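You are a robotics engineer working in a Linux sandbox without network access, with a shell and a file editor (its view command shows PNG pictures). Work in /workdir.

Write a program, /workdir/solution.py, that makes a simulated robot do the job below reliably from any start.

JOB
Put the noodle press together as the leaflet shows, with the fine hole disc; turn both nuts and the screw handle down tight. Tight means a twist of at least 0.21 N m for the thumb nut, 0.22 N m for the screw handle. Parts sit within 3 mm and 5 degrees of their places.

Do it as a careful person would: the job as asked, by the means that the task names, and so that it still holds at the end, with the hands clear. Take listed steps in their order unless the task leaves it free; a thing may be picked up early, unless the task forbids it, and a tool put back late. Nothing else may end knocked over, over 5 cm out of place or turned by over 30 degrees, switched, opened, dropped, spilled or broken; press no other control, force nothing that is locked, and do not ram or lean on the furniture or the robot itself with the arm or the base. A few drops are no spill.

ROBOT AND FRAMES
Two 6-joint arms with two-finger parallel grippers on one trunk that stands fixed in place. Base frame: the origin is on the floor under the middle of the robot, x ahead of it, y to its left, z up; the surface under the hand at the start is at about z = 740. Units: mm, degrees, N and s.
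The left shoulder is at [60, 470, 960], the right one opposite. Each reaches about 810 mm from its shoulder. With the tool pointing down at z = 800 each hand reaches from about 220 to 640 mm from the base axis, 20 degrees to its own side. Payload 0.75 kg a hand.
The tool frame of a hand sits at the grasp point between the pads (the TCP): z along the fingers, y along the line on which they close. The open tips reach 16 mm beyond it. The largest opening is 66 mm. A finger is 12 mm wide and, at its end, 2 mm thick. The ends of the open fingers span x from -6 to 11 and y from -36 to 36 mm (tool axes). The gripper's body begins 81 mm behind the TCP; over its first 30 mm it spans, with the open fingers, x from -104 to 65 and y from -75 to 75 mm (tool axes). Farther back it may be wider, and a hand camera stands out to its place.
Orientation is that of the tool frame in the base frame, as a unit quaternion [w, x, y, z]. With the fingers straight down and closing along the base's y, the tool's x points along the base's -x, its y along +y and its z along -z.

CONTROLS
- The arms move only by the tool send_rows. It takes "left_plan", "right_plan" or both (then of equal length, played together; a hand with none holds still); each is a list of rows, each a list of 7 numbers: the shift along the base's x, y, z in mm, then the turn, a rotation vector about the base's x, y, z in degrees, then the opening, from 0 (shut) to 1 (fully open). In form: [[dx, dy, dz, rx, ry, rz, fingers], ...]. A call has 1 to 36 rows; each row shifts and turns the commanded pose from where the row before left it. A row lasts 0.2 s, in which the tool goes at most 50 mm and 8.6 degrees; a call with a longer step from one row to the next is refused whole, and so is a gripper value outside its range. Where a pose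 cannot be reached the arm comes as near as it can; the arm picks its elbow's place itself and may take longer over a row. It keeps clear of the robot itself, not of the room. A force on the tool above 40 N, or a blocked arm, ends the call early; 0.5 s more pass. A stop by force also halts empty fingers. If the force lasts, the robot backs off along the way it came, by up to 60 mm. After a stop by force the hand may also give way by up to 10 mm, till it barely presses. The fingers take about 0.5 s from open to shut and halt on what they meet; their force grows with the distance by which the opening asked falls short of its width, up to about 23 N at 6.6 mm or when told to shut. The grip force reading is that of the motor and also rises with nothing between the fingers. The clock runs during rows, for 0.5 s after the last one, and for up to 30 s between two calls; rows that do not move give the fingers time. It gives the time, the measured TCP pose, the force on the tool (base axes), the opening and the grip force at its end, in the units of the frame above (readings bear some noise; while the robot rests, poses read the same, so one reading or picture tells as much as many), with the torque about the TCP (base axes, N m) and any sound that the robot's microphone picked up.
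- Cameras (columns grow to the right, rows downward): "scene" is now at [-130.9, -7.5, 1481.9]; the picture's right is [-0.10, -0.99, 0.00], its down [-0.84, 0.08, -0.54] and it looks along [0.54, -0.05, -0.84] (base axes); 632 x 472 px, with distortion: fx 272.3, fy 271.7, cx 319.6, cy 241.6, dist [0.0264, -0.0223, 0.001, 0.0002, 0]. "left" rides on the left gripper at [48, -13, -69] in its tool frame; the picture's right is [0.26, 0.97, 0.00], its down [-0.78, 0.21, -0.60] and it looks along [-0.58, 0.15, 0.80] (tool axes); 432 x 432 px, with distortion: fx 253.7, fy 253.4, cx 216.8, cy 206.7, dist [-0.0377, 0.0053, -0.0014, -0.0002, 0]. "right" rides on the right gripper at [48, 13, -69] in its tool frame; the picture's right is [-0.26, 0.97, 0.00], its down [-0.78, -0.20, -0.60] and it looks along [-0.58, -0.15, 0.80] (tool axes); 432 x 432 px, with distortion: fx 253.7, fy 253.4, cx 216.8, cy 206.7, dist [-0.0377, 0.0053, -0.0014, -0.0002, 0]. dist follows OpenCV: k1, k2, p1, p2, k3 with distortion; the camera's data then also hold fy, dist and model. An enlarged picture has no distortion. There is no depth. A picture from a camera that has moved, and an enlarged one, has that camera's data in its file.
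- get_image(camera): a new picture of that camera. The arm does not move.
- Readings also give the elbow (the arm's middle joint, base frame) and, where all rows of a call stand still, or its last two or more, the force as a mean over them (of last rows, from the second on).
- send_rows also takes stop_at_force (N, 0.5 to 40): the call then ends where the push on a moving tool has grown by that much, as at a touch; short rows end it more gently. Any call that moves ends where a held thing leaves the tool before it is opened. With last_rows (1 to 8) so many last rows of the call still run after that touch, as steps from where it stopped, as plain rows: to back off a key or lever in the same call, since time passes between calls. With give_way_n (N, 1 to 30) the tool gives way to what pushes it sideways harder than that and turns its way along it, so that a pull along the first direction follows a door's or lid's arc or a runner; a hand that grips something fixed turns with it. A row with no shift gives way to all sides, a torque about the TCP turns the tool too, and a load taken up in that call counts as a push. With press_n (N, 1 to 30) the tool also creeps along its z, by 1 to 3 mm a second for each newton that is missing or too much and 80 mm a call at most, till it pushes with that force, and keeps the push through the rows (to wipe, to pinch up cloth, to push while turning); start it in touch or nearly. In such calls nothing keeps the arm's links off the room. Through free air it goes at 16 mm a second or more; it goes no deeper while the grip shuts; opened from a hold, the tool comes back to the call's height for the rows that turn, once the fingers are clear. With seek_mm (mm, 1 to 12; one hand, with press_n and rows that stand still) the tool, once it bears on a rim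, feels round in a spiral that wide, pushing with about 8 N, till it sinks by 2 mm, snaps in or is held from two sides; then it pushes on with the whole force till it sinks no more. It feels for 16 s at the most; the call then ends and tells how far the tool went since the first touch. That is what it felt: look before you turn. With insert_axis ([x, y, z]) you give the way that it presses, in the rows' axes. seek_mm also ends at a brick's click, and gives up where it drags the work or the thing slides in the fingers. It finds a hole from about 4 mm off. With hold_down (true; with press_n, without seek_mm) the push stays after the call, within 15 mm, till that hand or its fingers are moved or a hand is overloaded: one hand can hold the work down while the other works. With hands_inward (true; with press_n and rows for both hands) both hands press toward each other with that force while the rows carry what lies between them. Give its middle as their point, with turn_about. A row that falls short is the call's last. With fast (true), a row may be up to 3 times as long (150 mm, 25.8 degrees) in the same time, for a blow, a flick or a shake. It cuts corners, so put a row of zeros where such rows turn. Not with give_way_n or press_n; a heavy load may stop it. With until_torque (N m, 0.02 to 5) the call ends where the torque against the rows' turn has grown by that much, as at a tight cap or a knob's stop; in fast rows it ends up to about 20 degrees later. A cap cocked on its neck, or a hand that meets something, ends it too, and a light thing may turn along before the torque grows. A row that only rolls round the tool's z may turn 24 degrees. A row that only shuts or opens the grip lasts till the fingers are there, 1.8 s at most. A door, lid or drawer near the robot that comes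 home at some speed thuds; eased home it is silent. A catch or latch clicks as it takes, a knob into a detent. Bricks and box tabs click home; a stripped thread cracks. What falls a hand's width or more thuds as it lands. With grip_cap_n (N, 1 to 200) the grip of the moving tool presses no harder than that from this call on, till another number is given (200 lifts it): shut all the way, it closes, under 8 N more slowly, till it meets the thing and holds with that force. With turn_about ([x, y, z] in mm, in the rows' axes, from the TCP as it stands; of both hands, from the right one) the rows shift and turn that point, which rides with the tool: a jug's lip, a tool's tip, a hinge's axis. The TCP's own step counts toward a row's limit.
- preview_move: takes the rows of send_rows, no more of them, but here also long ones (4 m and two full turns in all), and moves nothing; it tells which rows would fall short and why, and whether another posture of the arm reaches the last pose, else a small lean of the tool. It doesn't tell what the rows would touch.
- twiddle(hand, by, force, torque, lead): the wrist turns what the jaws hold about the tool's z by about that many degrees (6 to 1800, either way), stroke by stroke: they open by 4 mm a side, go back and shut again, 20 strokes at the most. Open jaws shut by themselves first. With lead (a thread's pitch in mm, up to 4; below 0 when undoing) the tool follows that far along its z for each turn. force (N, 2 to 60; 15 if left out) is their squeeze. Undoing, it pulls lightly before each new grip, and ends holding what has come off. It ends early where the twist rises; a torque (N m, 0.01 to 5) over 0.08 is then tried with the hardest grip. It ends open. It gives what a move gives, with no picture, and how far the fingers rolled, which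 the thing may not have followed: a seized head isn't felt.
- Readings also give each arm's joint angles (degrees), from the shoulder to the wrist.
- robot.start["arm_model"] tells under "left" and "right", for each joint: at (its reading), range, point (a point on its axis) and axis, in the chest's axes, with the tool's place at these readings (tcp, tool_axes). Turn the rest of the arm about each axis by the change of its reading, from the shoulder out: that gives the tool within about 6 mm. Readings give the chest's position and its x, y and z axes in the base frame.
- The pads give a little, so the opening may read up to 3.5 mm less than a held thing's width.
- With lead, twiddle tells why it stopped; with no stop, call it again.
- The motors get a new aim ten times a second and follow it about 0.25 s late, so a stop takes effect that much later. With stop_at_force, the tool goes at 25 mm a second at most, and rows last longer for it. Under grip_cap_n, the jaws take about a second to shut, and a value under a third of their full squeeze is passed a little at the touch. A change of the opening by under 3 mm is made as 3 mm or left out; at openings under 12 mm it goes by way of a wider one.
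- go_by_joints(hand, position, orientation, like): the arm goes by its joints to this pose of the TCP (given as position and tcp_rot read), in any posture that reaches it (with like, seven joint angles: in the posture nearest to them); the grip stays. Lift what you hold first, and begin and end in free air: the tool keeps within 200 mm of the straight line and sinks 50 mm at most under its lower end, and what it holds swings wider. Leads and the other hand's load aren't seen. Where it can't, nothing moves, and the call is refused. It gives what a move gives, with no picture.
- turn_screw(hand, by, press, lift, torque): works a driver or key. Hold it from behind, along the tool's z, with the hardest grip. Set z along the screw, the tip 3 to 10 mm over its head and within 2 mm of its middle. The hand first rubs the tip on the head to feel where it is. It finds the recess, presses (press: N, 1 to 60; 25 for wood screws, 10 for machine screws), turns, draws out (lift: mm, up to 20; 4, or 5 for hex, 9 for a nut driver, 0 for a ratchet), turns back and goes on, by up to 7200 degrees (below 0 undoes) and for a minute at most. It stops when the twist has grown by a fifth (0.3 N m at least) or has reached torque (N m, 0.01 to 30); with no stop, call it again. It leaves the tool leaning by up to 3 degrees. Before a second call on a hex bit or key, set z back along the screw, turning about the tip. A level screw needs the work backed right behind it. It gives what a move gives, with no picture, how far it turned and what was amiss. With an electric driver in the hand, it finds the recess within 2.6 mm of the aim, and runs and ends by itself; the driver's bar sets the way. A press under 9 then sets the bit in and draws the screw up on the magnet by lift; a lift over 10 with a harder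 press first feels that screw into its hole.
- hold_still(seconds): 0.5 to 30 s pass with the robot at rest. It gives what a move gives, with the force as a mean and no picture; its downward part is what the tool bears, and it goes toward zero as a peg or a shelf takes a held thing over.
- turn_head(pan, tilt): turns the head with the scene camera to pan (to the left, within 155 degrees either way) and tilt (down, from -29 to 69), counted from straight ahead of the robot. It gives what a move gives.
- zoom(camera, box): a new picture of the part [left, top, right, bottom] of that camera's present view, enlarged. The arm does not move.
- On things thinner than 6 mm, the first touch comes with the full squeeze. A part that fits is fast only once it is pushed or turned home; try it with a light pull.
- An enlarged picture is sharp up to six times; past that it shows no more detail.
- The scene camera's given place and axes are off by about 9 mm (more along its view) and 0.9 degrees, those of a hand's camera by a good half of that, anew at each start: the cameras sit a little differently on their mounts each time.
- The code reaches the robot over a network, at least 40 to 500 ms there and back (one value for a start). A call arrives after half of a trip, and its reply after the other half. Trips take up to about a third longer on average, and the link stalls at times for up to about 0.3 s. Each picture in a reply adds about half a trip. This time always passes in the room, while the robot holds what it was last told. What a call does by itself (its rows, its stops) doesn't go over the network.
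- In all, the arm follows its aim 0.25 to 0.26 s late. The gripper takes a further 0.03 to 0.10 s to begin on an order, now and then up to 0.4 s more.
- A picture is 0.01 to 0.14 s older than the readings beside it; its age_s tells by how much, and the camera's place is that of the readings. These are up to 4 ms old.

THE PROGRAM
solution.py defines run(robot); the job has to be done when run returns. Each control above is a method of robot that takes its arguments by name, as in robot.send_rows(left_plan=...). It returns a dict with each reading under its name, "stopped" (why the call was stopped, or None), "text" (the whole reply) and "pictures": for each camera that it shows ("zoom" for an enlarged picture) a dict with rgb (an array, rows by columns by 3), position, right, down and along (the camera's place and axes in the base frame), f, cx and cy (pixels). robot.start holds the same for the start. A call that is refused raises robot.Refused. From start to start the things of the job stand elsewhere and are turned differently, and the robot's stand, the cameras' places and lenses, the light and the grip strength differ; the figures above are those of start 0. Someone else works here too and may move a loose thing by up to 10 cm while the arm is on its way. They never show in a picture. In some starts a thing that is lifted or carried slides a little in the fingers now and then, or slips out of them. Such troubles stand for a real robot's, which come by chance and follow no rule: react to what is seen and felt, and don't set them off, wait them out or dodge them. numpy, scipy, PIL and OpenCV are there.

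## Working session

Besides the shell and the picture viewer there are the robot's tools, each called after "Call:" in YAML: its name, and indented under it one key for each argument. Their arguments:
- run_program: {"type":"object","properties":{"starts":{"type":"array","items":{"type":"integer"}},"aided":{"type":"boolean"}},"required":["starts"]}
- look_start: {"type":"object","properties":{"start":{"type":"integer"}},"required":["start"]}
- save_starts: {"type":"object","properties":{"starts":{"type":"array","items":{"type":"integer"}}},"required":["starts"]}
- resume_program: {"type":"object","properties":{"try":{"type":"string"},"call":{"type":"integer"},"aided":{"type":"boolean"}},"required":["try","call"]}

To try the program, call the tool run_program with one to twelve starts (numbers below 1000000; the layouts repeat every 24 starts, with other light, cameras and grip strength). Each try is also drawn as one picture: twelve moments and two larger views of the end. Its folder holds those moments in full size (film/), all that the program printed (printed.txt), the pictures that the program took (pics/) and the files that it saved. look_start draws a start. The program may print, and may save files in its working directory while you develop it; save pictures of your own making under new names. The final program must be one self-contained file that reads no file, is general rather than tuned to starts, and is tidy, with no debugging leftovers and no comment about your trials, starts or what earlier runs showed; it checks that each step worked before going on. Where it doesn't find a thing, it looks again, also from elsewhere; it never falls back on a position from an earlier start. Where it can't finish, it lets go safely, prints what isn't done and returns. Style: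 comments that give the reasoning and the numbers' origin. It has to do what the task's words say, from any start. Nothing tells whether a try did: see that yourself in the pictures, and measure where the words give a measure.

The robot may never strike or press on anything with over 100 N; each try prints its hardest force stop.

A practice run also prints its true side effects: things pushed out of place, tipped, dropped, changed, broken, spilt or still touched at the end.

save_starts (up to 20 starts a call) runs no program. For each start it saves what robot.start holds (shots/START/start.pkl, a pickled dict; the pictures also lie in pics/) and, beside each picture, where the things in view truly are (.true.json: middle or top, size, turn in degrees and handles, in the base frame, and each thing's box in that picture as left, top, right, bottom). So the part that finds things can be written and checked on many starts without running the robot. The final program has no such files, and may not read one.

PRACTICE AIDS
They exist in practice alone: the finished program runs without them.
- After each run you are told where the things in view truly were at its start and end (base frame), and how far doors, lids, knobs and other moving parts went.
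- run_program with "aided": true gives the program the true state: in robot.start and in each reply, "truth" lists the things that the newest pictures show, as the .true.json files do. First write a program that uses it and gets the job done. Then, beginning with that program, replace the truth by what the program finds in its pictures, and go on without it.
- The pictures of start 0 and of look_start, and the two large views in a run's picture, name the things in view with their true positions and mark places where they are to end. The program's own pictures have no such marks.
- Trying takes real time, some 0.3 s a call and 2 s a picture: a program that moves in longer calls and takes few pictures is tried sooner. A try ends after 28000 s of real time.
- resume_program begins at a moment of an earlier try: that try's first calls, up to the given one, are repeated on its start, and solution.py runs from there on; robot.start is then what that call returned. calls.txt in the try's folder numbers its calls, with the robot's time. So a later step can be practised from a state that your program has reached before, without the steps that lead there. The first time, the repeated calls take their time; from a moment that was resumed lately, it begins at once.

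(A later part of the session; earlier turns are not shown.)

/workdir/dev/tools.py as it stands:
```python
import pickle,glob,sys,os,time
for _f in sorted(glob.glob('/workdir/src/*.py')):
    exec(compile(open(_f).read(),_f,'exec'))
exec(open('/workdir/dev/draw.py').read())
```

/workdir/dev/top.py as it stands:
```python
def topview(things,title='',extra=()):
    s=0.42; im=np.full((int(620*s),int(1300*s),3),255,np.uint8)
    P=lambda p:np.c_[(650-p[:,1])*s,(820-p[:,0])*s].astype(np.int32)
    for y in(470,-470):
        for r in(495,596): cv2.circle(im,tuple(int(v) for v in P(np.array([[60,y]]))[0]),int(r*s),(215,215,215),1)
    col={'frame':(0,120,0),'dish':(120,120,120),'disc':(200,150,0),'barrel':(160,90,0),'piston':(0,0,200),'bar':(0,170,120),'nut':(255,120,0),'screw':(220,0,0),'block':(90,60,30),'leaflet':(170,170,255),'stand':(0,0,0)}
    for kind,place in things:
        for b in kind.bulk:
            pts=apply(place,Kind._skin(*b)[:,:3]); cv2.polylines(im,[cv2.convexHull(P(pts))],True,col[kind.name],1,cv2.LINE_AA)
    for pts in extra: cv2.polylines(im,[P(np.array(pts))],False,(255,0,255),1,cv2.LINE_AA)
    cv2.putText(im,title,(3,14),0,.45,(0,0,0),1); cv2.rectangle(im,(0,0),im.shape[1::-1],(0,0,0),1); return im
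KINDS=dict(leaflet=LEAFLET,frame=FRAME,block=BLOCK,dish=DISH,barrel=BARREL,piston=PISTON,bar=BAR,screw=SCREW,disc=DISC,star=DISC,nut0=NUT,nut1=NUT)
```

View /tmp/a.png

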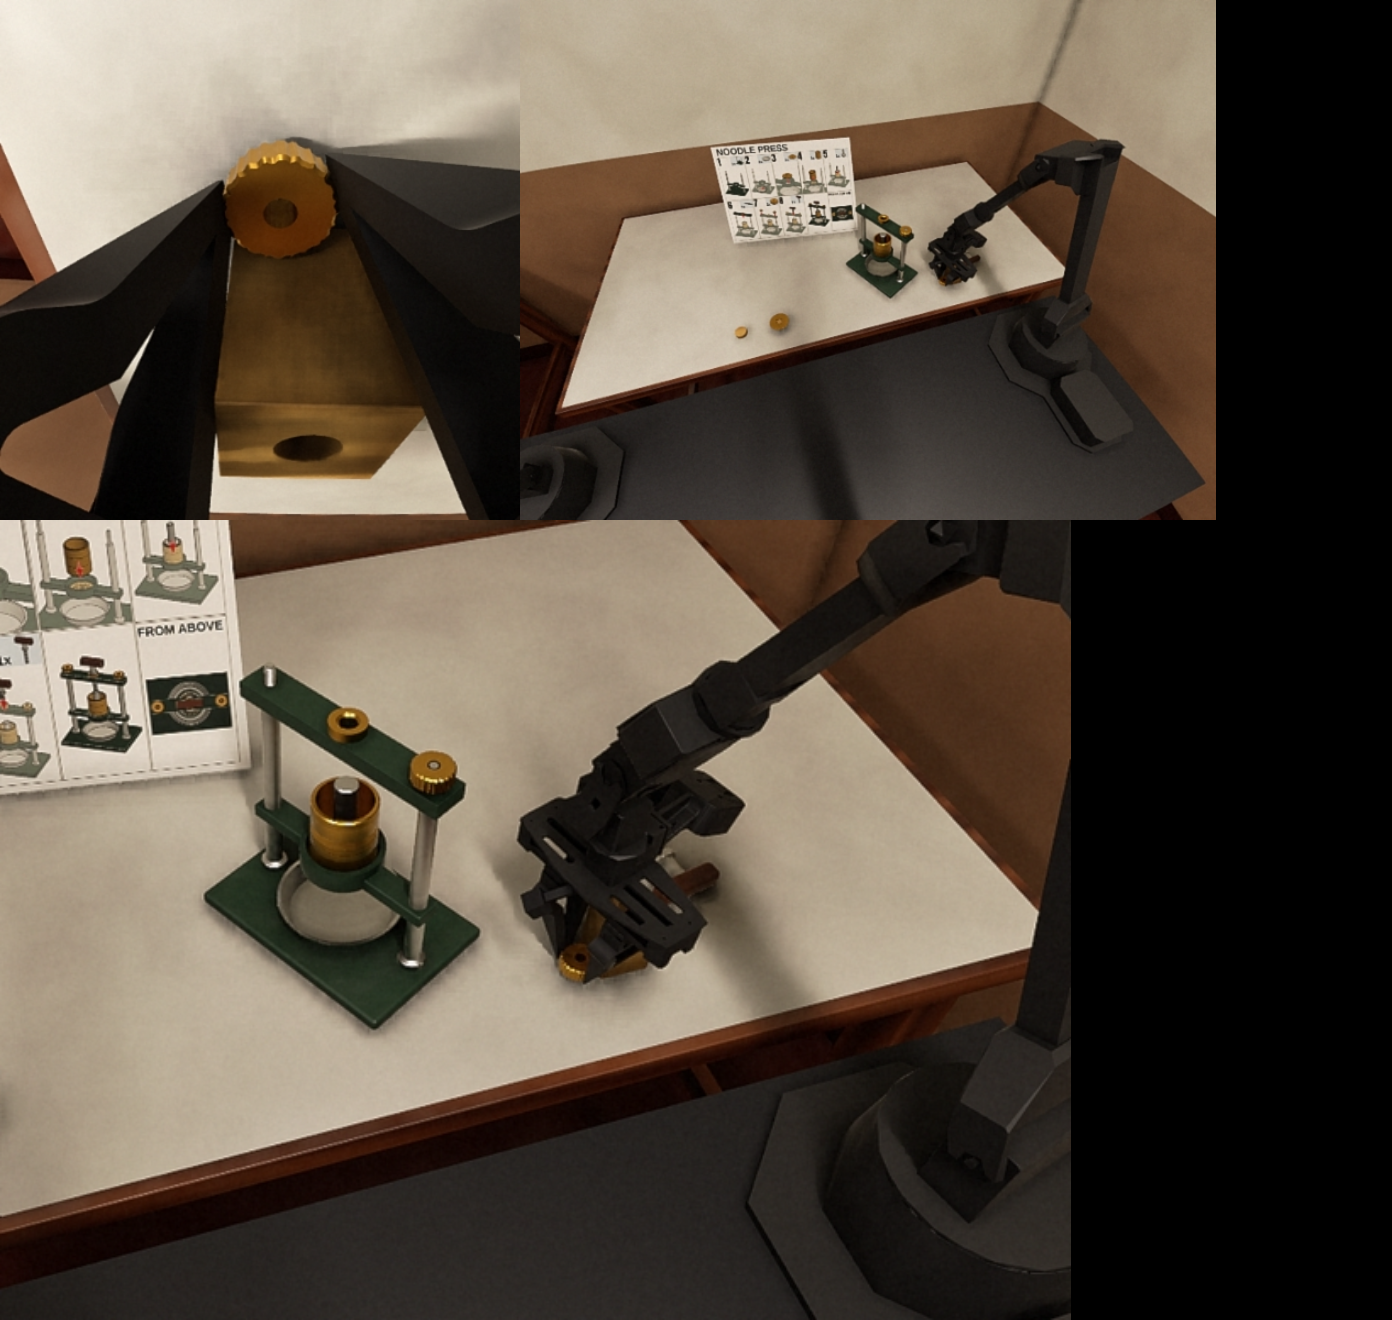

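```bash
cd /workdir && sed -n 1668,1996p solution.py
```

```text
def aimed(point, depth, tilt=0.0, lean=0.0, x=2.0):
    """The tool pose that has a point so deep between the fingers, tilted about the line on which they close
    and leaning across it. The pads' middle is 2 mm to the tool's +x."""
    turn = rot((lean, 0, 0)) @ rot((0, 180 - tilt, 0))
    return pose(point - turn @ (x, 0, TIP - depth), turn)


def grips(point, depth, width, opening, most, lean=0.0, base=pose(), cost=0.0, plumb=False, least=0):
    """Grips at every tilt from least to most. Tilting keeps the pads flat on upright walls, and adds to the reach."""
    return [Grip(base @ aimed(point, depth, tilt, lean), width, opening, cost + (tilt / 30) ** 2, plumb)
            for tilt in (*range(-60, 81, 10), 45, 55) if least <= abs(tilt) <= most]


def on_screw(x, z, yaw):
    """Frames at a point of the lying screw, in which a grip comes down on either flat side of the handle."""
    return [pose((x, 0, z), (side, 0, 0)) @ spun(yaw + turn) for side in (90, -90) for turn in (0, 180)]


def on_boss(yaw, tilt):
    """A grip on the bar's boss, which is only 8 mm high: the tips' lowest corner is at its foot."""
    hold = spun(yaw) @ aimed((0, 0, 0), 2, tilt, x=3.2 + np.clip(tilt / 6, -3.3, 3.3))
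    return Grip(shifted(hold, (14.7 - lowest_tip(hold, 28)) * UP), 28, 42, 6 + (tilt / 30) ** 2, False)


GRIPS = {
    # The dish is too wide, so it is pinched by its wall. It hangs level when the fingers lean out with the
    # wall's inner side, by 21 degrees.
    DISH: grips((0, 46.5, 11.5), 6.5, 3.5, 12, 50, -21) + grips((0, -46.5, 11.5), 6.5, 3.5, 12, 50, 21),
    DISC: grips((0, 0, 2), 4, 51, WIDEST, 50),
    BARREL: grips((0, 0, 44), 9, 50, WIDEST, 55),
    PISTON: grips((0, 0, 65), 9, 17.8, 40, 55),
    # The bar's weight swings it between the pads unless it is held near its middle. Far away, it can only be had
    # by its round boss, with the fingers pointing outward.
    BAR: [grip for x in (0, -10, 10, -20, 20) for grip in grips((x, 0, 8.5), 4.5, 30, 44, 50, cost=(x / 10) ** 2)]
         + [on_boss(yaw, tilt) for yaw in range(30, 151, 20) for tilt in range(-50, 51, 10)],
    NUT: [Grip(aimed((0, 0, 10), 4.5, x=0), 29.7, 46, 0, True), *grips((0, 0, 10), 4.5, 29.7, 46, 55)],
    # The screw can swing between fingers that hold its handle by the ends. By its shank, or by one half of
    # the handle, it is only carried.
    SCREW: [grip for base in on_screw(0, 90, 90) for grip in grips((0, 0, 0), 6.5, 62, WIDEST, 30, base=base, plumb=True)]
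           + [grip for base in on_screw(0, 44, 90) for grip in grips((0, 0, 0), 7, 12, 30, 55, base=base)]
           + [grip for base in on_screw(-21, 90, 0) + on_screw(21, 90, 0)
              for grip in grips((0, 0, 0), 5.5, 18, 34, 55, base=base, cost=3)],
}
# What has toppled is stood up by a grip that is nearly level once it stands. A shallow one will do where it lies
# on something. Where there is no room for these, it is first moved as it lies, by a grip from its side.
RIGHTING = {BARREL: grips((0, 0, 44), 9, 50, WIDEST, 70, least=60),
            PISTON: [grip for z, depth, cost in ((50, 9, 0), (65, 9, 1), (50, 4.5, 3), (65, 4.5, 4))
                     for grip in grips((0, 0, z), depth, 17.8, 36, 80, cost=cost, least=50)]}
FROM_SIDE = {kind: [grip for z, width in spots for turn in (0, 180)
                    for grip in grips((0, 0, 0), 6, width, width + 16, 40, base=pose((0, 0, z), (0, 90, 0)) @ spun(turn))]
             for kind, spots in ((BARREL, [(30, 50)]), (PISTON, [(10, 41.8), (40, 17.8)]), (NUT, [(10, 29.7)]))}
# A nut or the bar may land upside down. One hand then takes it from below and passes it to the other.
# On the bar, the two pairs of fingers need 2 cm between them.
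FROM_BELOW = {NUT: grips((0, 0, -10), 4.5, 29.7, 46, 55, base=pose(turn=(180, 0, 0))),
              BAR: [grip for x in (0, -11, 11, -21, 21)
                    for grip in grips((x, 0, -5.5), 4.5, 30, 44, 50, base=pose(turn=(180, 0, 0)), cost=abs(abs(x) - 11) / 3)]}
FROM_ABOVE = {NUT: [GRIPS[NUT][0]._replace(hold=spun(spin) @ GRIPS[NUT][0].hold) for spin in range(0, 360, 30)],
              BAR: [grip for spin in (0, 180) for x in (0, -11, 11, -21, 21)
                    for grip in grips((x, 0, 8.5), 4.5, 30, 44, 0, base=spun(spin), cost=(x / 10) ** 2)]}


def spins(kind):
    """The turns about its own axis that leave a thing looking the same."""
    return range(0, 360, kind.period or 10)


def way_out(tool, backward=False):
    """The steepest direction in which the fingers leave a thing without brushing it, or else straight back."""
    return -tool[:3, 2] if backward else unit(UP - tool[:3, 1] * tool[2, 1])


def released(grip):
    """The opening that lets go."""
    return min(grip.width + 12, grip.opening)


class Seat(collections.namedtuple("Seat", "parent local gate lift drop sideways plumb", defaults=(0, 35, 0, 0, False))):
    """Where a thing is to go: a pose on a parent (None for the table). Over that, in mm: gate is the rim that
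    it has to pass, lift the height over the rim from which the hand first looks, and drop where it is let go.
    sideways is how far it has to come in from the side."""

    @property
    def place(self):
        return self.local if self.parent is None else self.parent.place @ self.local

    def turned(self, kind, angle):
        middle = apply(self.local, (0, 0, kind.shape.middle[2]))
        return self._replace(local=turned_about(self.local, middle, angle * UP))

    def way(self, hold):
        """The tool's poses on the way in; the last but one hovers over the rim."""
        place = self.place
        tool = place @ hold
        way = [shifted(tool, (self.gate + HOVER) * UP), shifted(tool, self.drop * UP)]
        if self.sideways:
            side = self.parent.place[:3, 1]
            side = self.sideways * side * np.sign(side @ (tool - place)[:3, 3]) + 6 * UP
            way = [shifted(way[0], side), shifted(way[0], side / 3)] + way
        return [shifted(way[0], self.lift * UP)] + way


def in_line(held):
    """Whether a screw with this pose in the tool's frame points along the fingers."""
    return norm(swing(-held[:3, 2], UP)) < 8


def folding(arm, frame, held, obstacles):
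    """The strain and the tool's poses of swinging the screw upright between the fingers, which hold it by the ends
    of its handle. Its shank goes under the cross bar's edge, and the hand rises round that edge."""
    def at(angle, clear=0.0, back=0.0):
        along = rot(angle * np.cross(UP, out)) @ UP
        across = np.cross(np.cross(UP, out), along)
        # The shank, of radius 6, bears on the edge 18 mm from its tip.
        return pose(edge + (72 + back) * along + (6 + clear) * across - turn @ apply(held, HANDLE), turn)

    shank, options = -held[:3, 2], []
    start = np.degrees(np.arctan2(abs(shank[0]), shank[2]))
    for side in (1, -1):
        out, edge = side * frame.place[:3, 1], apply(frame.place, (0, side * 15, BAR_SEAT))
        turn = rot((0, 0, bearing(out * np.sign(shank[0])))) @ rot((0, 180, 0))
        # The soft arm gives way to the pads' friction by some 4 mm, so it aims that much beyond.
        arc = [at(angle) for angle in np.linspace(start, 0, int(start / 6) + 2)] + [at(0, -4)]
        way = [at(start, 10, 40), at(start, 10), *arc, at(0, 10), at(0, 10, 60)]
        options.append((arm.strain([way[0], *way[1::3]], obstacles), way))
    return min(options, key=rating)


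class Planner:
    """Chooses hand, grip and turn for taking one thing somewhere. others are the kinds and poses of the rest."""

    def __init__(self, rig, thing, others=None, choice=None):
        self.rig, self.thing, self.kind = rig, thing, thing.kind
        self.others = rig.layout(but=[thing]) if others is None else others
        self.obstacles = Obstacles(self.others)
        choice = choice or GRIPS[self.kind] + (RIGHTING.get(self.kind, []) if thing.toppled else [])
        self.grips = sorted(choice, key=lambda grip: grip.cost)
        self._takes = {}

    def take(self, arm, grip, place):
        """The least strain with which this grip takes the thing from a place, and the grip so turned."""
        key = arm, id(grip), place.tobytes()
        if key not in self._takes:
            base = self.rig.ground(apply(place, [self.kind.shape.middle]))[0]
            # The tips stay off the ground, at the cost of a shallower grip. Only for a disc they go right down.
            floor, shallow = (TABLE + base, 8) if self.kind is DISC else (TABLE + base + 1.5, 3)
            options = [(np.inf, None)]
            for backward in (False, True):
                for spin in spins(self.kind):
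                    tool = place @ spun(spin) @ grip.hold
                    sunk = max(0, floor - lowest_tip(tool, grip.opening))
                    if tool[2, 2] < -0.45 and sunk < shallow:
                        tool = shifted(tool, sunk * UP)
                        way = [shifted(tool, by * way_out(tool, backward)) for by in (60, 25, 4 if base else 0)]
                        cost = arm.strain(way, self.obstacles, grip.opening, 1 if base else 3)
                        if self.kind in CARRY and np.isfinite(cost):
                            cost += self.heave(arm, grip, tool, place)
                        # Fingers that close on a slope roll a lying thing away.
                        options.append((cost + sunk / 2 + 5 * abs(tool[2, 1]),
                                        grip._replace(hold=inv(place) @ tool, backward=backward)))
                self._takes[key] = min(options, key=rating)
                if self._takes[key][1]:
                    break
        return self._takes[key]

    def heave(self, arm, grip, tool, place):
        """The strain of lifting a heavy thing. One that lies too far out is first slid nearer along the table."""
        slide = arm.overreach(tool, self.kind)
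        lane = [moved_balls(shifted(place, share * slide), self.kind.balls) for share in np.linspace(0.2, 1, 5)]
        if norm(slide) and self.obstacles.room(np.vstack(lane), table=False) < min(norm(slide) / 3, 12):
            return np.inf
        way = [shifted(tool, slide + by * UP) for by in (25, 4)]
        return arm.strain(way, self.obstacles, grip.width, 1, self.kind) / 2 + norm(slide) / 20

    def options(self, arms, place=None):
        """Cost, hand and grip for each way to take the thing: from a place, or as it is now."""
        holder = self.thing.parent
        if place is None and holder in self.rig.arms:
            return [(0.0, holder, holder.hold)] * (holder in arms)
        place = self.thing.place if place is None else place
        takes = ((arm, *self.take(arm, grip, place)) for grip in self.grips for arm in arms)
        return ((cost + grip.cost, arm, grip) for arm, cost, grip in takes if grip)

    def takers(self):
        return [arm for arm in self.rig.arms if any(self.options([arm]))]

    def strain(self, arm, grip, seat):
        """The strain of taking the thing, so held, down to the seat just as that is turned."""
        way = seat.way(grip.hold)
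        way[-1] = shifted(way[-1], (3 if seat.parent else 7) * UP)  # at the very end the fingers may touch
        back = [shifted(way[-1], by * way_out(way[-1], True)) for by in (20, 45) if seat.sideways]
        # Beside the ring there is just room for the shut fingers; as they open, one may brush it.
        cost = arm.strain(way + back, self.obstacles, grip.width if seat.sideways else released(grip), 1, self.kind)
        if np.isfinite(cost):
            # Up to the seat itself, the thing needs room of its own.
            load = [moved_balls(tool @ inv(grip.hold), self.kind.balls) for tool in way[:-2 if seat.parent else None]]
            if self.obstacles.room(np.vstack(load), table=False) > (4 if seat.parent else 18):
                # With the camera beyond the bar's end, the bar does not hide the post that a nut is to go on.
                return cost + bool(seat.parent) * max(0, -(seat.local @ grip.hold)[:2, 0] @ seat.local[:2, 3] / STUD)
        return np.inf

    def put(self, arm, grip, seat):
        """The least strain with which the thing, so held, goes to the seat, and the seat so turned."""
        if seat.plumb and not grip.plumb:
            return np.inf, None
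        if seat.plumb and self.kind is SCREW and not in_line(inv(grip.hold)):
            cost = folding(arm, seat.parent, inv(grip.hold), self.obstacles)[0]
            return cost, seat if np.isfinite(cost) else None
        if seat.parent and self.kind in RIGHTING and tilt_of(grip.hold) < 122:
            return np.inf, None  # from a nearly level hand, the camera does not see into the seat
        angles = spins(self.kind) if seat.parent and self.kind is not SCREW else range(0, 360, 20)
        seats = [seat.turned(self.kind, angle) for angle in angles]
        return min([(np.inf, None), *((self.strain(arm, grip, seat), seat) for seat in seats)], key=rating)

    def putters(self, seat, arms):
        return [arm for arm in arms if any(self.put(arm, grip, seat)[1] for grip in self.grips)]

    def direct(self, seat, arms, place=None):
        """The best move straight to the seat; None if there is none."""
        best = None
        for cost, arm, grip in self.options(arms, place):
            if best and grip.cost > best.cost:
                break
            if not best or cost < best.cost:
                more, turned = self.put(arm, grip, seat)
                if turned and (not best or cost + more < best.cost):
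                    best = Move(cost + more, self.thing, arm, grip, turned)
        return best

    def aside(self, toward, onward, lying=None):
        """The best move to a free spot on the table, near one of these arms. onward tells what it would cost
        to go on from a pose there, or None if that pose will not do. Unless told how it is to lie, the thing is
        put the right way up."""
        def beyond(point, arms):
            return min(max(norm((point - arm.link.shoulder)[:2]) - 470, 0) for arm in arms)

        def promise(spot):
            room = self.obstacles.room(np.array([[*spot, radius]]), table=False, enough=60)
            return np.inf if room < 15 else (1.5 * beyond(spot, toward) + beyond(spot, takers) - 2 * room
                                             + 0.1 * norm(spot - self.thing.middle))

        takers = self.takers()
        if not takers:
            return None
        period, lying = (self.kind.period, self.kind.lying(0, 0)) if lying is None else (360, lying)
        lying = shifted(lying, -apply(lying, self.kind.shape.middle) * (1, 1, 0))
        radius = np.ptp(apply(lying, self.kind.balls[:, :3])[:, :2], axis=0).min() / 2
        spots = grid(np.arange(self.rig.near + 30 + radius, 600, 35), np.arange(-560, 561, 35), [TABLE + 10])
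        moves = []
        for spot in sorted(spots, key=promise)[:90]:
            seat = Seat(None, shifted(lying, spot * (1, 1, 0)))
            # A first guess at the turn spares most of the search for a move.
            move = any(onward(seat.turned(self.kind, angle).place) is not None
                       for angle in range(0, max(period, 1), 60)) and self.direct(seat, takers)
            if move and apply(move.seat.place, self.kind.balls[:, :3])[:, 0].min() > self.rig.near + 20:
                more = onward(move.seat.place)
                moves += [] if more is None else [move._replace(cost=move.cost + more)]
            if len(moves) == 3:
                break
        return min(moves, key=lambda move: move.cost, default=None)

    def route(self, seat, arms):
        """The move to the seat; or else one to a spot from which another hand or grip gets the thing there;
        or else one that at least brings it within reach of that other hand, if need be as it lies."""
        def onward(place):
            move = self.direct(seat, putters, place)
            return move and move.cost

        def taken(place):
            return min(map(rating, self.options(putters, place)), default=None)

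        thing, move = self.thing, self.direct(seat, arms)
        putters = [] if move else self.putters(seat, arms)
        if putters:
            move = self.aside(putters, onward)
            if not move and (thing.toppled or not any(self.options(putters))):
                move = self.aside(putters, taken)
            if not move and thing.toppled:
                lying = shifted(thing.place, (TABLE - thing.outline[:, 2].min()) * UP)
                move = Planner(self.rig, thing, self.others, FROM_SIDE[self.kind]).aside(putters, taken, lying)
        return move


def make_room(rig, thing, seat, arms, movable):
    """A move that takes away one of the movable parts, if that part keeps the thing from its seat."""
    def distance(other):
        return min(norm((other.middle - point)[:2]) for point in (thing.middle, seat.place[:3, 3]))

    for other in sorted((other for other in movable if distance(other) < 220), key=distance):
        rest = rig.layout(but=[thing, other])
        if Planner(rig, thing, rest).route(seat, arms):
            def onward(place):
                middle = apply(place, other.shape.middle)
                return 0 if min(norm((middle - point)[:2]) for point in (thing.middle, seat.place[:3, 3])) > 220 else None

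            move = Planner(rig, other).aside(rig.arms, onward)
            if move:
                return move
    return None


def meeting(rig, thing, arm, hold):
    """The strain, this arm's pose and the other's grip for passing on a thing that it holds from below."""
    other, best = rig.other(arm), (np.inf, None, None)
    room, side = Obstacles(rig.layout(but=[thing])), np.sign(arm.link.shoulder[1])
    for z, yaw, pitch, roll in itertools.product((900, 1000, 1100), (50, 70, 90), (0, 20, 40), range(0, 360, 30)):
        there = pose((400, 0, z), rot((0, 0, side * yaw)) @ rot((0, 90 + pitch, 0)) @ rot((0, 0, roll)))
        way = [shifted(there, -by * there[:3, 2]) for by in (60, 25, 0)]
        cost = z / 200 + other.strain(way, room, least=25, load=thing.kind)  # the lower, the shorter a fall
        for grip in FROM_ABOVE[thing.kind] if cost < best[0] else ():
            place = there @ inv(grip.hold)
            tool = place @ hold
            total = cost + grip.cost + arm.strain([tool, shifted(tool, -50 * tool[:3, 2])], room, least=25, load=thing.kind)
            if total < best[0] and room.room(moved_balls(place, thing.kind.balls)) > 25:
                giver = Obstacles([], np.vstack(arm.balls(arm.solve(tool), grip.width)))
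                total += max(other.strain(way, giver, opening, 2) for opening in (grip.opening, grip.width))
                best = min(best, (total, tool, grip._replace(backward=True)), key=rating)
    return best


# ---------------------------------------------------------------- bringing the frame within reach

# path holds the frame's poses; in_way the loose parts that lie on it.
Haul = collections.namedtuple("Haul", "cost arm post path in_way")
PINCH, BITE = 100.0, 17.0  # a post is pinched just over the bridge, lest the frame tip, and deep between the fingers


def workable(arm, frame, margin=0.0):
```

```bash
cd /workdir && sed -n 292,512p solution.py; sed -n 826,900p solution.py; sed -n 965,1012p solution.py
```

```text
class Kind:
    """A kind of thing: its edges, its bulk, spots that show its colour, the turn after which it looks the same
    (0 for a round thing), how it lies on the table, by how many degrees it may lie tipped after a fall, and
    the colours that it shows when upside down, if these are others."""

    def __init__(self, name, shape, bulk, spots, period=0, rest=pose(), falls=(), underside=()):
        self.name, self.shape, self.period, self.rest = name, shape.done(), period, rest
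        self.spots, self.underside = list(spots.items()), underside or list(spots.items())
        self.bulk = np.array(bulk, float)
        self.balls = np.vstack([self._skin(*block) for block in self.bulk])
        self.lies = [spun(yaw) @ rest for yaw in range(0, max(period, 1), 6)]
        self.fallen = [spun(yaw) @ self.tipped(angle) for angle in falls
                       for yaw in (range(0, 360, 10) if angle < 180 else range(0, max(period, 1), 6))]

    def tipped(self, angle):
        turn = pose(turn=(angle, 0, 0))
        x, y, _ = apply(turn, self.shape.middle)
        return shifted(turn, (-x, -y, -apply(turn, self.balls[:, :3])[:, 2].min()))

    @staticmethod
    def _skin(x, y, z, hx, hy, hz, r, _):
        """Points (as balls of no radius) on the outside of one block."""
        def steps(half):
            return np.linspace(-half, half, int(half / 9) + 2)
        if r:
            points = np.vstack([ring_of(r, h, int(r / 3) + 6) for h in steps(hz)])
        else:
            points = grid(steps(hx), steps(hy), steps(hz))
        return np.c_[points + (x, y, z), np.zeros(len(points))]

    def lying(self, x, y, yaw=0.0):
        return upright(x, y, TABLE, yaw) @ self.rest


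BASE_TOP, LEDGE, RING_TOP, BAR_SEAT, NUT_SEAT, BOSS_TOP, STUD_TOP = 14.0, 75.0, 90.0, 190.0, 204.0, 212.0, 220.0
STUD = 75.0  # from the frame's middle to a post
STAND_TOP = 12.0  # each disc is laid out on a stand
HANDLE = (0, 0, 90)  # the middle of the screw's handle, from its tip


def frame_kind():
    s, bulk = Shape(), [slab((-95, -65, 0), (95, 65, BASE_TOP)), can(33, 70, RING_TOP, wall=5)]
    s.box((-95, -65, -1), (95, 65, BASE_TOP), 5.5, bottom=0.5)
    for x in (-STUD, STUD):
        s.rod((x, 0, 21), (x, 0, 190), 7)
        s.rod((x, 0, 191), (x, 0, 218), 3.7, 0.6, 2.5)
        s.turned([(11, 12, 0, 0), (11, 18, 0.3, 0), (7, 20, 0, 0), (7, 190, 1, 0.3), (3.6, 190, 0, 0),
                  (3.6, 219, 0, 0), (3.3, STUD_TOP, 1, 0.3), (0, STUD_TOP, 0, 0)], (x, 0))
        near, far = sorted(np.sign(x) * np.array([31, 86]))
        s.box((near, -11, 70), (far, 11, 82), 2)
        bulk += [can(7, 12, 190, x), can(4, 190, STUD_TOP, x), can(11, 12, 18, x), slab((near, -11, 70), (far, 11, 82))]
    s.turned([(19, 70, 1, 0), (33, 70, 1, 0), (33, RING_TOP, 1, 0.5), (28.4, RING_TOP, 1, 0.5), (26.3, LEDGE, 0, 0.3),
              (19, LEDGE, 1, 0.3)], closed=True)
    s.rod((0, 0, 70), (0, 0, RING_TOP), 33)
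    return Kind("frame", s, bulk, {"green": grid((-85, -45, 0, 45, 85), (-55, -30, 30, 55), [BASE_TOP])}, 180)


def dish_kind():
    s = Shape()
    s.turned([(0, 0, 0, 0), (41.9, 0, 1, 0), (51, 15.2, 1, 0), (51.15, 16.1, 1, 0.5), (47.95, 16.1, 1, 1),
              (41.1, 0.2, 0, 1), (0, 0.2, 0, 0)])
    bulk = [can(51, 0, 17, wall=9), *(can(r, 0, 0.5) for r in (8, 22, 36))]  # its wall, and its floor in rings
    return Kind("dish", s, bulk, {"grey": np.r_[ring_of(44, 9, 12), ring_of(20, 1)]})


def disc_kind():
    s = Shape(1.0)
    s.turned([(0, 0, 0, 0), (23.7, 0, 1, 0), (25.5, 1.8, 1, 0), (25.5, 2.4, 1, 0), (24.9, 3, 1, 0), (0, 3, 0, 0)])
    return Kind("disc", s, [can(25.5, 0, 3)], {"brass": ring_of(21.5, 3, 12)})


def stand_kind():
    s = Shape()
    s.turned([(0, 0, 0, 0), (15, 0, 1, 0), (15, STAND_TOP, 1, 0), (0, STAND_TOP, 0, 0)])
    return Kind("stand", s, [can(15, 0, STAND_TOP)], {})


def barrel_kind():
    s = Shape()
    s.turned([(21.5, 0, 1, 0), (24, 0, 1, 0), (25, 1, 1, 0), (25, 58.5, 1, 0), (23.5, 60, 1, 0), (21.5, 60, 1, 1)],
             closed=True)
    s.rod((0, 0, 2), (0, 0, 58), 25)
    return Kind("barrel", s, [can(25, 0, 60, wall=3.5)], {"brass": np.r_[ring_of(20, 8), ring_of(20, 28)]},
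                falls=[90])


def piston_kind():
    s = Shape(1.0)
    # Its bright side mirrors the table, so its lower edge may not show.
    s.turned([(0, 0, 0, 0), (19.9, 0, 0.3, 0), (20.9, 1, 0.3, 0), (20.9, 19, 1, 1), (19.9, 20, 1, 0), (8.9, 20, 0, 0.4),
              (8.9, 74, 1, 0), (7.9, 75, 1, 0.3), (0, 75, 0, 0)])
    s.rod((0, 0, 2), (0, 0, 18), 20.9)
    s.rod((0, 0, 20), (0, 0, 73), 8.9)
    return Kind("piston", s, [can(20.9, 0, 20), can(8.9, 20, 75)],
                {"grey": np.r_[ring_of(16, 10), grid((0,), (0,), (35, 45, 55, 65))]}, falls=[90, 102])


def bar_kind():
    s = Shape()
    s.box((-92, -15, 0), (92, 15, 14), 0.2, top=0.3, bottom=0.6)
    for x in (-STUD, STUD):
        s.circle((x, 0), 4.75, 14, (0, 1), (-1, 0), 1, 1)
    for x, r in ((-STUD, 4.75), (0, 6.4), (STUD, 4.75)):
        s.circle((x, 0), r, 0, (0, -1), (-1, 0), 1, 1)
    s.turned([(14, 14, 0, 1), (14, 22, 1, 0.3), (8.4, 22, 1, 0.5), (6.4, 20, 0, 0), (0, 20, 0, 0)])
    s.rod((0, 0, 15), (0, 0, 21), 14)
    paint = grid((-86, -60, -45, -30, 30, 45, 60, 86), (-8, 8), (8,))
    return Kind("bar", s, [slab((-92, -15, 0), (92, 15, 14)), can(14, 14, 22)], {"green": paint, "brass": ring_of(11, 22, 6)},
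                180, falls=[180], underside=[("green", paint), ("green", ring_of(10, 0, 6))])


def nut_kind():
    s = Shape(0.8)
    # The rim is scalloped, so the hole's sharp edge counts for more.
    s.turned([(4.3, 0, 2, 2), (9, 0, 0.2, 0.5), (9, 4, 0, 0.5), (13.6, 4, 0.6, 0), (14.83, 5.2, 0.6, 0),
              (14.83, 14.6, 0.6, 0), (13.6, 16, 0.6, 0), (4.3, 16, 2, 2)], closed=True, ribs=18)
    s.rod((0, 0, 5.2), (0, 0, 14.6), 14.9)
    return Kind("nut", s, [can(15, 4, 16), can(9, 0, 4)], {"brass": ring_of(10, 13)}, falls=[90, 180])


def screw_kind():
    s = Shape(1.0)
    s.box((-31, -9, 81), (31, 9, 99), 6)
    s.turned([(0, 0, 0, 0), (4, 0, 1, 0), (5, 1.5, 0, 0), (5, 57, 0, 0), (11, 57, 1, 0.5), (11, 63, 1, 0.5),
              (7, 63, 0, 0.3), (7, 83, 0, 0)])
    s.rod((0, 0, 3), (0, 0, 55), 5.56, 0.6, 4)
    s.rod((0, 0, 57), (0, 0, 63), 11)
    s.rod((0, 0, 63), (0, 0, 81), 7)
    # Lying, it rests on collar and handle, so its tip points 3 degrees up.
    return Kind("screw", s, [can(6, 0, 57), can(11, 57, 63), can(7, 63, 81), slab((-31, -9, 81), (31, 9, 99))],
                {"red": grid((-24, -12, 0, 12, 24), (0,), (87, 93)), "grey": grid((0,), (0,), (10, 25, 40, 60))},
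                360, pose((0, 60, 14.1), (93, 0, 0)))


def block_kind():
    s = Shape()
    s.box((-20, -20, 0), (20, 20, 58), 0.3, top=0.4, sides=0.3)
    s.circle((0, 0), 7.5, 58, (0, 1), (-1, 0), 1, 1)
    return Kind("block", s, [slab((-20, -20, 0), (20, 20, 58))],
                {"brass": np.r_[ring_of(15, 58), ring_of(15, 12)]}, 90)


def leaflet_kind():
    """The leaning board, in its own plane: its rim, the printed grid and the dark view from above."""
    s = Shape(4.0)
    s.box((-210, 0, -2), (210, 302, 0), top=1.0)
    lines = [((x, 7), (x, 271)) for x in np.linspace(-201, 201, 6)] + [((-201, y), (201, y)) for y in (7, 139, 271)]
    patch = [(123.4, 38.7), (196.3, 38.7), (196.3, 87.8), (123.4, 87.8)]
    for weight, edges in ((0.4, lines), (1.0, zip(patch, patch[1:] + patch[:1]))):
        for a, b in edges:
            s.line((*a, 0), (*b, 0), UP, UP, 0, 0, weight)
    return Kind("leaflet", s, [slab((-210, 0, -25), (210, 302, 0))], {"green": grid((130, 142, 178, 190), (44, 82), (0,))},
                360, pose((0, -94, 1), (61, 0, 0)))


FRAME, DISH, DISC, STAND, BARREL, PISTON, BAR, NUT, SCREW, BLOCK, LEAFLET = (make() for make in (
    frame_kind, dish_kind, disc_kind, stand_kind, barrel_kind, piston_kind, bar_kind, nut_kind, screw_kind,
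    block_kind, leaflet_kind))
LEAFLET.lies = [spun(yaw) @ LEAFLET.rest for yaw in range(-120, -59, 2)]  # it faces the robot


# ---------------------------------------------------------------- the gripper (tool axes)

WIDEST, TIP = 66.0, 16.0


def finger_section(z, opening):
    """x range, inner and outer y of a finger at depth z. The fingers are wedges whose tips meet first."""
    back = TIP - z
    inner = opening / 2 - 0.1 + 0.103 * back
    return -1.8 - 0.371 * back, 8.2 + 0.17 * back, inner, inner + 1.9 + 0.447 * back


def lowest_tip(tool, opening):
    low, high, _, outer = finger_section(TIP, opening)
    return apply(tool, grid((low, high), (-outer, outer), [TIP]))[:, 2].min()


@functools.lru_cache(64)
def jaws(opening):
    """The fingers as the hand's camera sees them."""
    s = Shape(0.7)
    for side in (-1, 1):
        def corner(z, which):
            low, high, inner, outer = finger_section(z, opening)
            x, y = ((high - 0.02 * (TIP - z), inner), (low, inner), (high + 0.02 * (TIP - z) - 0.2, outer), (low, outer))[which]
            return x, side * y, z
        inside, outside, front, back = (0, -side, -0.1), (0, side, 0.35), (1, 0, 0.2), (-1, 0, 0.35)
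        s.line(corner(TIP, 0), corner(-29, 0), inside, front)
        s.line(corner(TIP, 1), corner(-39, 1), inside, back)
        s.line(corner(TIP, 2), corner(-19, 2), outside, front)
        s.line(corner(TIP, 0), corner(TIP, 1), inside, UP)
        s.line(corner(TIP, 0), corner(TIP, 2), front, UP)
        s.solid([corner(z, k) for z in (TIP, -52) for k in range(4)])
        s.solid([corner(z, k) for z in (-36, -75) for k in range(4)]
                + [(30, side * y, -52) for y in finger_section(-52, opening)[2:]])
    return s.done()


@functools.lru_cache(64)
def hand_balls(hand, opening):
    """Balls (x, y, z, radius) that fill the fingers, and those that fill the rest of the hand."""
    fingers = []
    for z in (15, 9, 2, -7, -18, -30, -42, -54, -68):
        low, high, inner, outer = finger_section(max(z, -56), opening)
        r = min((outer - inner) / 2, 1 + (TIP - z) / 4)
        high = 29 if z < -45 else high  # near its root the finger bulges toward the camera
        fingers += [(x, side * (inner + outer) / 2, z, r) for side in (-1, 1)
                    for x in np.linspace(low + 0.7 * r, high - 0.7 * r, 3)]
    body = [(x, y, -95, 17) for x in (-21, 11) for y in np.linspace(-62, 62, 8)]
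    body += [(52, 16 if hand == "right" else -16, -93, 17), (32, 0, -98, 14),  # the hand's camera on its stalk
             (-96, 0, -121, 27), (-80, 0, -138, 27), (-50, 0, -135, 20),  # the housing opposite
             (-8, 0, -130, 38), (0, 0, -165, 33), (0, 0, -200, 38)]
    return np.array(fingers), np.array(body, float)


# ---------------------------------------------------------------- fitting shapes to pictures

def camera_pose(picture):


class Node:
    """A pose that is being estimated, relative to its parent (None for the room)."""

    def __init__(self, belief, parent, place, sigma):
        self.belief, self.slots = belief, belief.add(self, len(sigma))
        self.put(parent, place, sigma)

    @property
    def place(self):
        return self.local if self.parent is None else self.parent.place @ self.local

    def rates(self):
        return np.eye(6) if self.parent is None else both_turned(self.parent.place)

    def correct(self, by):
        self.local = nudged(self.local, by)

    def put(self, parent, place, sigma, about=None):
        """Starts afresh at this pose in the room, from now on going with that parent."""
        self.parent, self.local = parent, place if parent is None else inv(parent.place) @ place
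        self.belief.spread[self.slots] = self.belief.spread[:, self.slots] = 0
        self.loosen(sigma, about)

    def loosen(self, sigma, about=None):
        """Allows for a move of that size, along and round the axes of about (by default upright, at the node)."""
        about = pose(self.place[:3, 3]) if about is None else about
        rates = self.rates().T @ lever(self.place[:3, 3] - about[:3, 3]) @ both_turned(about)
        self.belief.spread[self.slots, self.slots] += rates @ np.diag(np.square(sigma)) @ rates.T


def flat(shift, turn=0.0):
    """The spread of something that stands on a level top."""
    return [shift, shift, 0.1, 0.1, 0.1, turn]


class Thing(Node):
    """raised is the height of what it was laid out on; refuted lists places where a near look did not find it."""

    def __init__(self, belief, kind, name=None, raised=0.0):
        self.kind, self.shape, self.name = kind, kind.shape, name or kind.name
        self.raised, self.refuted, self.moved = raised, [], False
        super().__init__(belief, None, pose(), np.zeros(6))

    @property
    def root(self):
        """The lowest thing of the stack that this one belongs to."""
        return self.parent.root if isinstance(self.parent, Thing) else self

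    @property
    def stack(self):
        """Itself and all that it bears."""
        return [self] + [thing for node in self.belief.nodes if isinstance(node, Thing) and node.parent is self
                         for thing in node.stack]

    @property
    def upside_down(self):
        """Whether it lies on its top, or is held from below."""
        return self.local[2, 2] * (1 if isinstance(self.parent, Arm) else -1) > 0.4

    @property
    def toppled(self):
        """Whether it has fallen on its side."""
        return bool(self.kind.fallen) and self.parent is None and abs(self.local[2, 2]) < 0.4

    @property
    def outline(self):
        return apply(self.place, self.kind.balls[:, :3])

    @property
    def middle(self):
        return apply(self.place, self.shape.middle)


# ---------------------------------------------------------------- keeping clear

def moved_balls(place, balls):
    return np.c_[apply(place, balls[:, :3]), balls[:, 3]]


PLATFORM = slab((-300, -700, 780), (195, 700, 838))  # what the arms are bolted to
BERTH = {PISTON: 4.0}  # more room round what a mere brush would topple


class Obstacles:
    """The table, the robot's platform, the bulk of some things, and some balls (the other arm)."""

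    def __init__(self, things, balls=None):
        blocks = [(place @ pose(block[:3]), block[3:] + (0, 0, 0, BERTH.get(kind, 0), 0))
                  for kind, place in things for block in kind.bulk]
        blocks.append((pose(PLATFORM[:3]), PLATFORM[3:]))
        back = np.array([inv(place) for place, _ in blocks]).reshape(-1, 4, 4)
        self.turns, self.shifts = back[:, :3, :3], back[:, :3, 3]
        self.sizes = np.array([size for _, size in blocks]).reshape(-1, 5)
        self.centres = np.array([place[:3, 3] for place, _ in blocks]).reshape(-1, 3)
        self.radii = np.hypot(np.hypot(*self.sizes[:, :2].T) + self.sizes[:, 3], self.sizes[:, 2])
        self.balls = balls

    def gaps(self, points, which=slice(None)):
        """How far each point is from the nearest of those blocks; below 0 inside one."""
        hx, hy, hz, r, wall = self.sizes[which].T[:, :, None]
        x, y, z = np.abs(self.turns[which] @ points.T + self.shifts[which][:, :, None]).transpose(1, 0, 2)
        x, y, z = x - hx, y - hy, z - hz
        out = np.hypot(x.clip(0), y.clip(0)) + np.minimum(np.maximum(x, y), 0) - r
        out = np.maximum(out, -out - wall)
        return (np.hypot(out.clip(0), z.clip(0)) + np.minimum(np.maximum(out, z), 0)).min(0)

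    def room(self, balls, table=True, enough=40.0):
        """The least gap between the balls and any obstacle, up to enough."""
        points, radius = balls[:, :3], balls[:, 3]
        least = min(enough, (points[:, 2] - radius).min() - TABLE) if table else enough
        low, high = (points - radius[:, None]).min(0), (points + radius[:, None]).max(0)
        near = np.linalg.norm(self.centres - self.centres.clip(low, high), axis=1) < self.radii + enough
        if near.any():
            least = min(least, (self.gaps(points, near) - radius).min())
        if self.balls is not None:
            other = self.balls[:, :3]
            other = self.balls[np.linalg.norm(other - other.clip(low, high), axis=1) < self.balls[:, 3] + enough]
            if len(other):
                least = min(least, (cdist(points, other[:, :3]) - radius[:, None] - other[:, 3]).min())
        return float(least)
```

```bash
cd /workdir && cat dev/sub.py; cat dev/plantest.py; cat dev/ck.py; diff -r src /tmp/src_b051 && echo src same; nproc
```

```text
def sub(p,*pairs):
    p='/workdir/'+p; s=open(p).read()
    for a,b in zip(pairs[::2],pairs[1::2]):
        assert a in s,(p,a); s=s.replace(a,b)
    open(p,'w').write(s)
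def between(p,a,b,new):
    p='/workdir/'+p; s=open(p).read(); i=s.index(a); j=s.index(b,i) if b else len(s); open(p,'w').write(s[:i]+new+s[j:])
# offline: run the planning logic on layouts, teleporting things
exec(open('/workdir/dev/tools.py').read()); exec(open('/workdir/dev/top.py').read())
exec(open('/workdir/dev/offl.py').read().split("def pano")[0].split('\n',2)[2])
LAY=pickle.load(open('/workdir/dev/lay.pkl','rb')); FK=Fake(24)
def setup(l):
    job=Job(FK); rig=job.rig
    for a in rig.arms: a.q=a.goal=PARK; a.correct(0)
    N=dict(leaflet=job.leaflet,frame=job.frame,block=job.block,dish=job.dish,barrel=job.barrel,piston=job.piston,bar=job.bar,screw=job.screw,disc=job.discs[0],star=job.discs[1],nut0=job.nuts[0],nut1=job.nuts[1])
    for k,t in N.items(): t.put(None,l[k],flat(1)); rig.things.append(t)
    for d in job.discs:
        s=Thing(rig.belief,STAND); s.put(None,STAND.lying(*d.place[:2,3]),flat(1)); rig.things.append(s)
    return job
def randlay(seed):
    r=np.random.default_rng(seed); l0=LAY[r.integers(12)]; l={k:l0[k] for k in('leaflet','block','disc','star')}
    c=l0['leaflet'][1,3]; cy=l0['star'][1,3]-190; near=l0['star'][0,3]-25
    def fit(k,kind,xs,ys,room):
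        for _ in range(2000):
            p=kind.lying(r.uniform(*xs),cy+r.uniform(*ys),r.uniform(0,360)); b=moved_balls(p,kind.balls)
            m=apply(p,kind.shape.middle)
            if b[:,0].min()>near-(15 if k!='screw' else 50) and abs(m[1])<545 and min(norm(m[:2]-(60,y)) for y in(470,-470))<720 and (inv(l['leaflet'])@[*m,1])[2]>40 and Obstacles([(KINDS[n],q) for n,q in l.items()]).room(b,False)>room: l[k]=p; return
        raise Exception(k)
    fit('frame',FRAME,(365,520),(-50,70),15); fit('dish',DISH,(420,620),(280,440),15); fit('bar',BAR,(390,630),(-420,-190),10); fit('screw',SCREW,(280,590),(-350,-40),10)
    fit('barrel',BARREL,(295,660),(-100,300),12); fit('piston',PISTON,(295,630),(-430,-50),12); fit('nut0',NUT,(305,650),(-350,50),10); fit('nut1',NUT,(305,650),(-350,50),10)
    return l
class Done(Exception): pass
def simulate(n):
    job=setup(LAY[n] if n<12 else randlay(n)); rig=job.rig; F=job.frame; t0=time.time(); out=[]; bad=[]
    rig.near=job.discs[1].place[0,3]-70; G=globals()
    def shift(m): out.append('%s>%d,%d %s%.0f'%(m.thing.name,*m.seat.place[:2,3],m.arm.hand[0],m.cost)); m.thing.put(None,m.seat.place,flat(1))
    def carry(m,w):
        out.append('%s %s%.0f%s'%(m.thing.name,m.arm.hand[0],m.cost,'/t%.0f'%tilt_of(m.grip.hold@pose(turn=(180,0,0))) if m.thing.kind is DISH else '')); m.thing.put(m.seat.parent,m.seat.place,flat(1))
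    def drag(rig,F,h): out.append('HAUL %s %d turn %.0f c%.0f'%(h.arm.hand,len(h.path)*10-10,wrap(yaw_of(h.path[-1])-yaw_of(h.path[0])),h.cost)); F.local=h.path[-1]
    def centre(rig,arm,dish,*a):
        o=list(Planner(rig,dish).options(rig.arms)); out.append('(re %s)'%('%.0f'%min(o,key=rating)[0] if o else 'NONE'))
        if not o: bad.append('no repinch%d'%len(job.done))
        if sum(rig.vantage(arm,dish.outline,230,r,but=dish) is not None for r in ((-30, 0, 30), (-150, -120, 120, 150), (-90, -60, 60, 90)))<2: bad.append('few views')
    _r=job.rehearse
    def reh(h=None):
        t=time.time(); r=_r(h)
        if os.environ.get('V'): print('   reh',h and (h.arm.hand,len(h.path),round(h.cost,1),h.path[-1][:2,3].round(),round(yaw_of(h.path[-1])),[t.name for t in h.in_way]),r[0],round(r[1],1),'%.0fs'%(time.time()-t),flush=True)
        return r
    job.rehearse=reh
    job.shift,job.carry,G['drag'],G['centre'],G['screw_home']=shift,carry,drag,centre,lambda *a:None
    for k in range(40):
        if not job.pending(): break
        thing,seat,w=job.pending()[0]
        try:
            if job.advance(thing,seat,w):
                job.done.append(thing)
                if thing is job.screw: job.doubt_dish()
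        except Trouble as t:
            bad.append(str(t)); cv2.imwrite('/tmp/f_%d.png'%n,topview(rig.layout(),'%d %s'%(n,bad),[[(rig.near,-650),(rig.near,650)],ring_of(60,0,5)[:,:2]+thing.middle[:2]])[...,::-1])
            if 'frame' in str(t): break
            thing.put(seat.parent,seat.place,flat(1))
    else: bad.append('LOOP')
    if bad or not os.environ.get('Q'): print(n,'%.0fs'%(time.time()-t0),bad,'; '.join(out),flush=True)
if __name__=='__main__':
  for n in map(int,sys.argv[1:]): simulate(n)
# offline helpers: load a checkpoint and a saved panorama
exec(open('/workdir/dev/tools.py').read())
np.set_printoptions(precision=1,suppress=True,linewidth=200)
def load(path):
    class U(pickle.Unpickler):
        def persistent_load(s,k): return None if k=='robot' else eval(k)
        def find_class(s,m,n): return globals()[n] if n in globals() and not m.startswith(('numpy','scipy','builtins','collections')) else super().find_class(m,n)
    return U(open(glob.glob('/workdir/runs/'+path)[0],'rb')).load()
def pano(job,path,times=4.5):
    cam=job.rig.head; rgb=cv2.imread(glob.glob('/workdir/runs/'+path)[0])[...,::-1]
    pixel=cam.sees(np.r_[grid(*ZONE.T, (TABLE, TABLE + 100)), [[850, 0, TABLE + 290]]])[0]; low=pixel.min(0).clip(0,cam.size)
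    c=((cam.whole.cx, cam.whole.cy) - low) * times
    return View(dict(rgb=rgb,f=cam.whole.f*times,cx=c[0],cy=c[1]),cam)
src same
2
```

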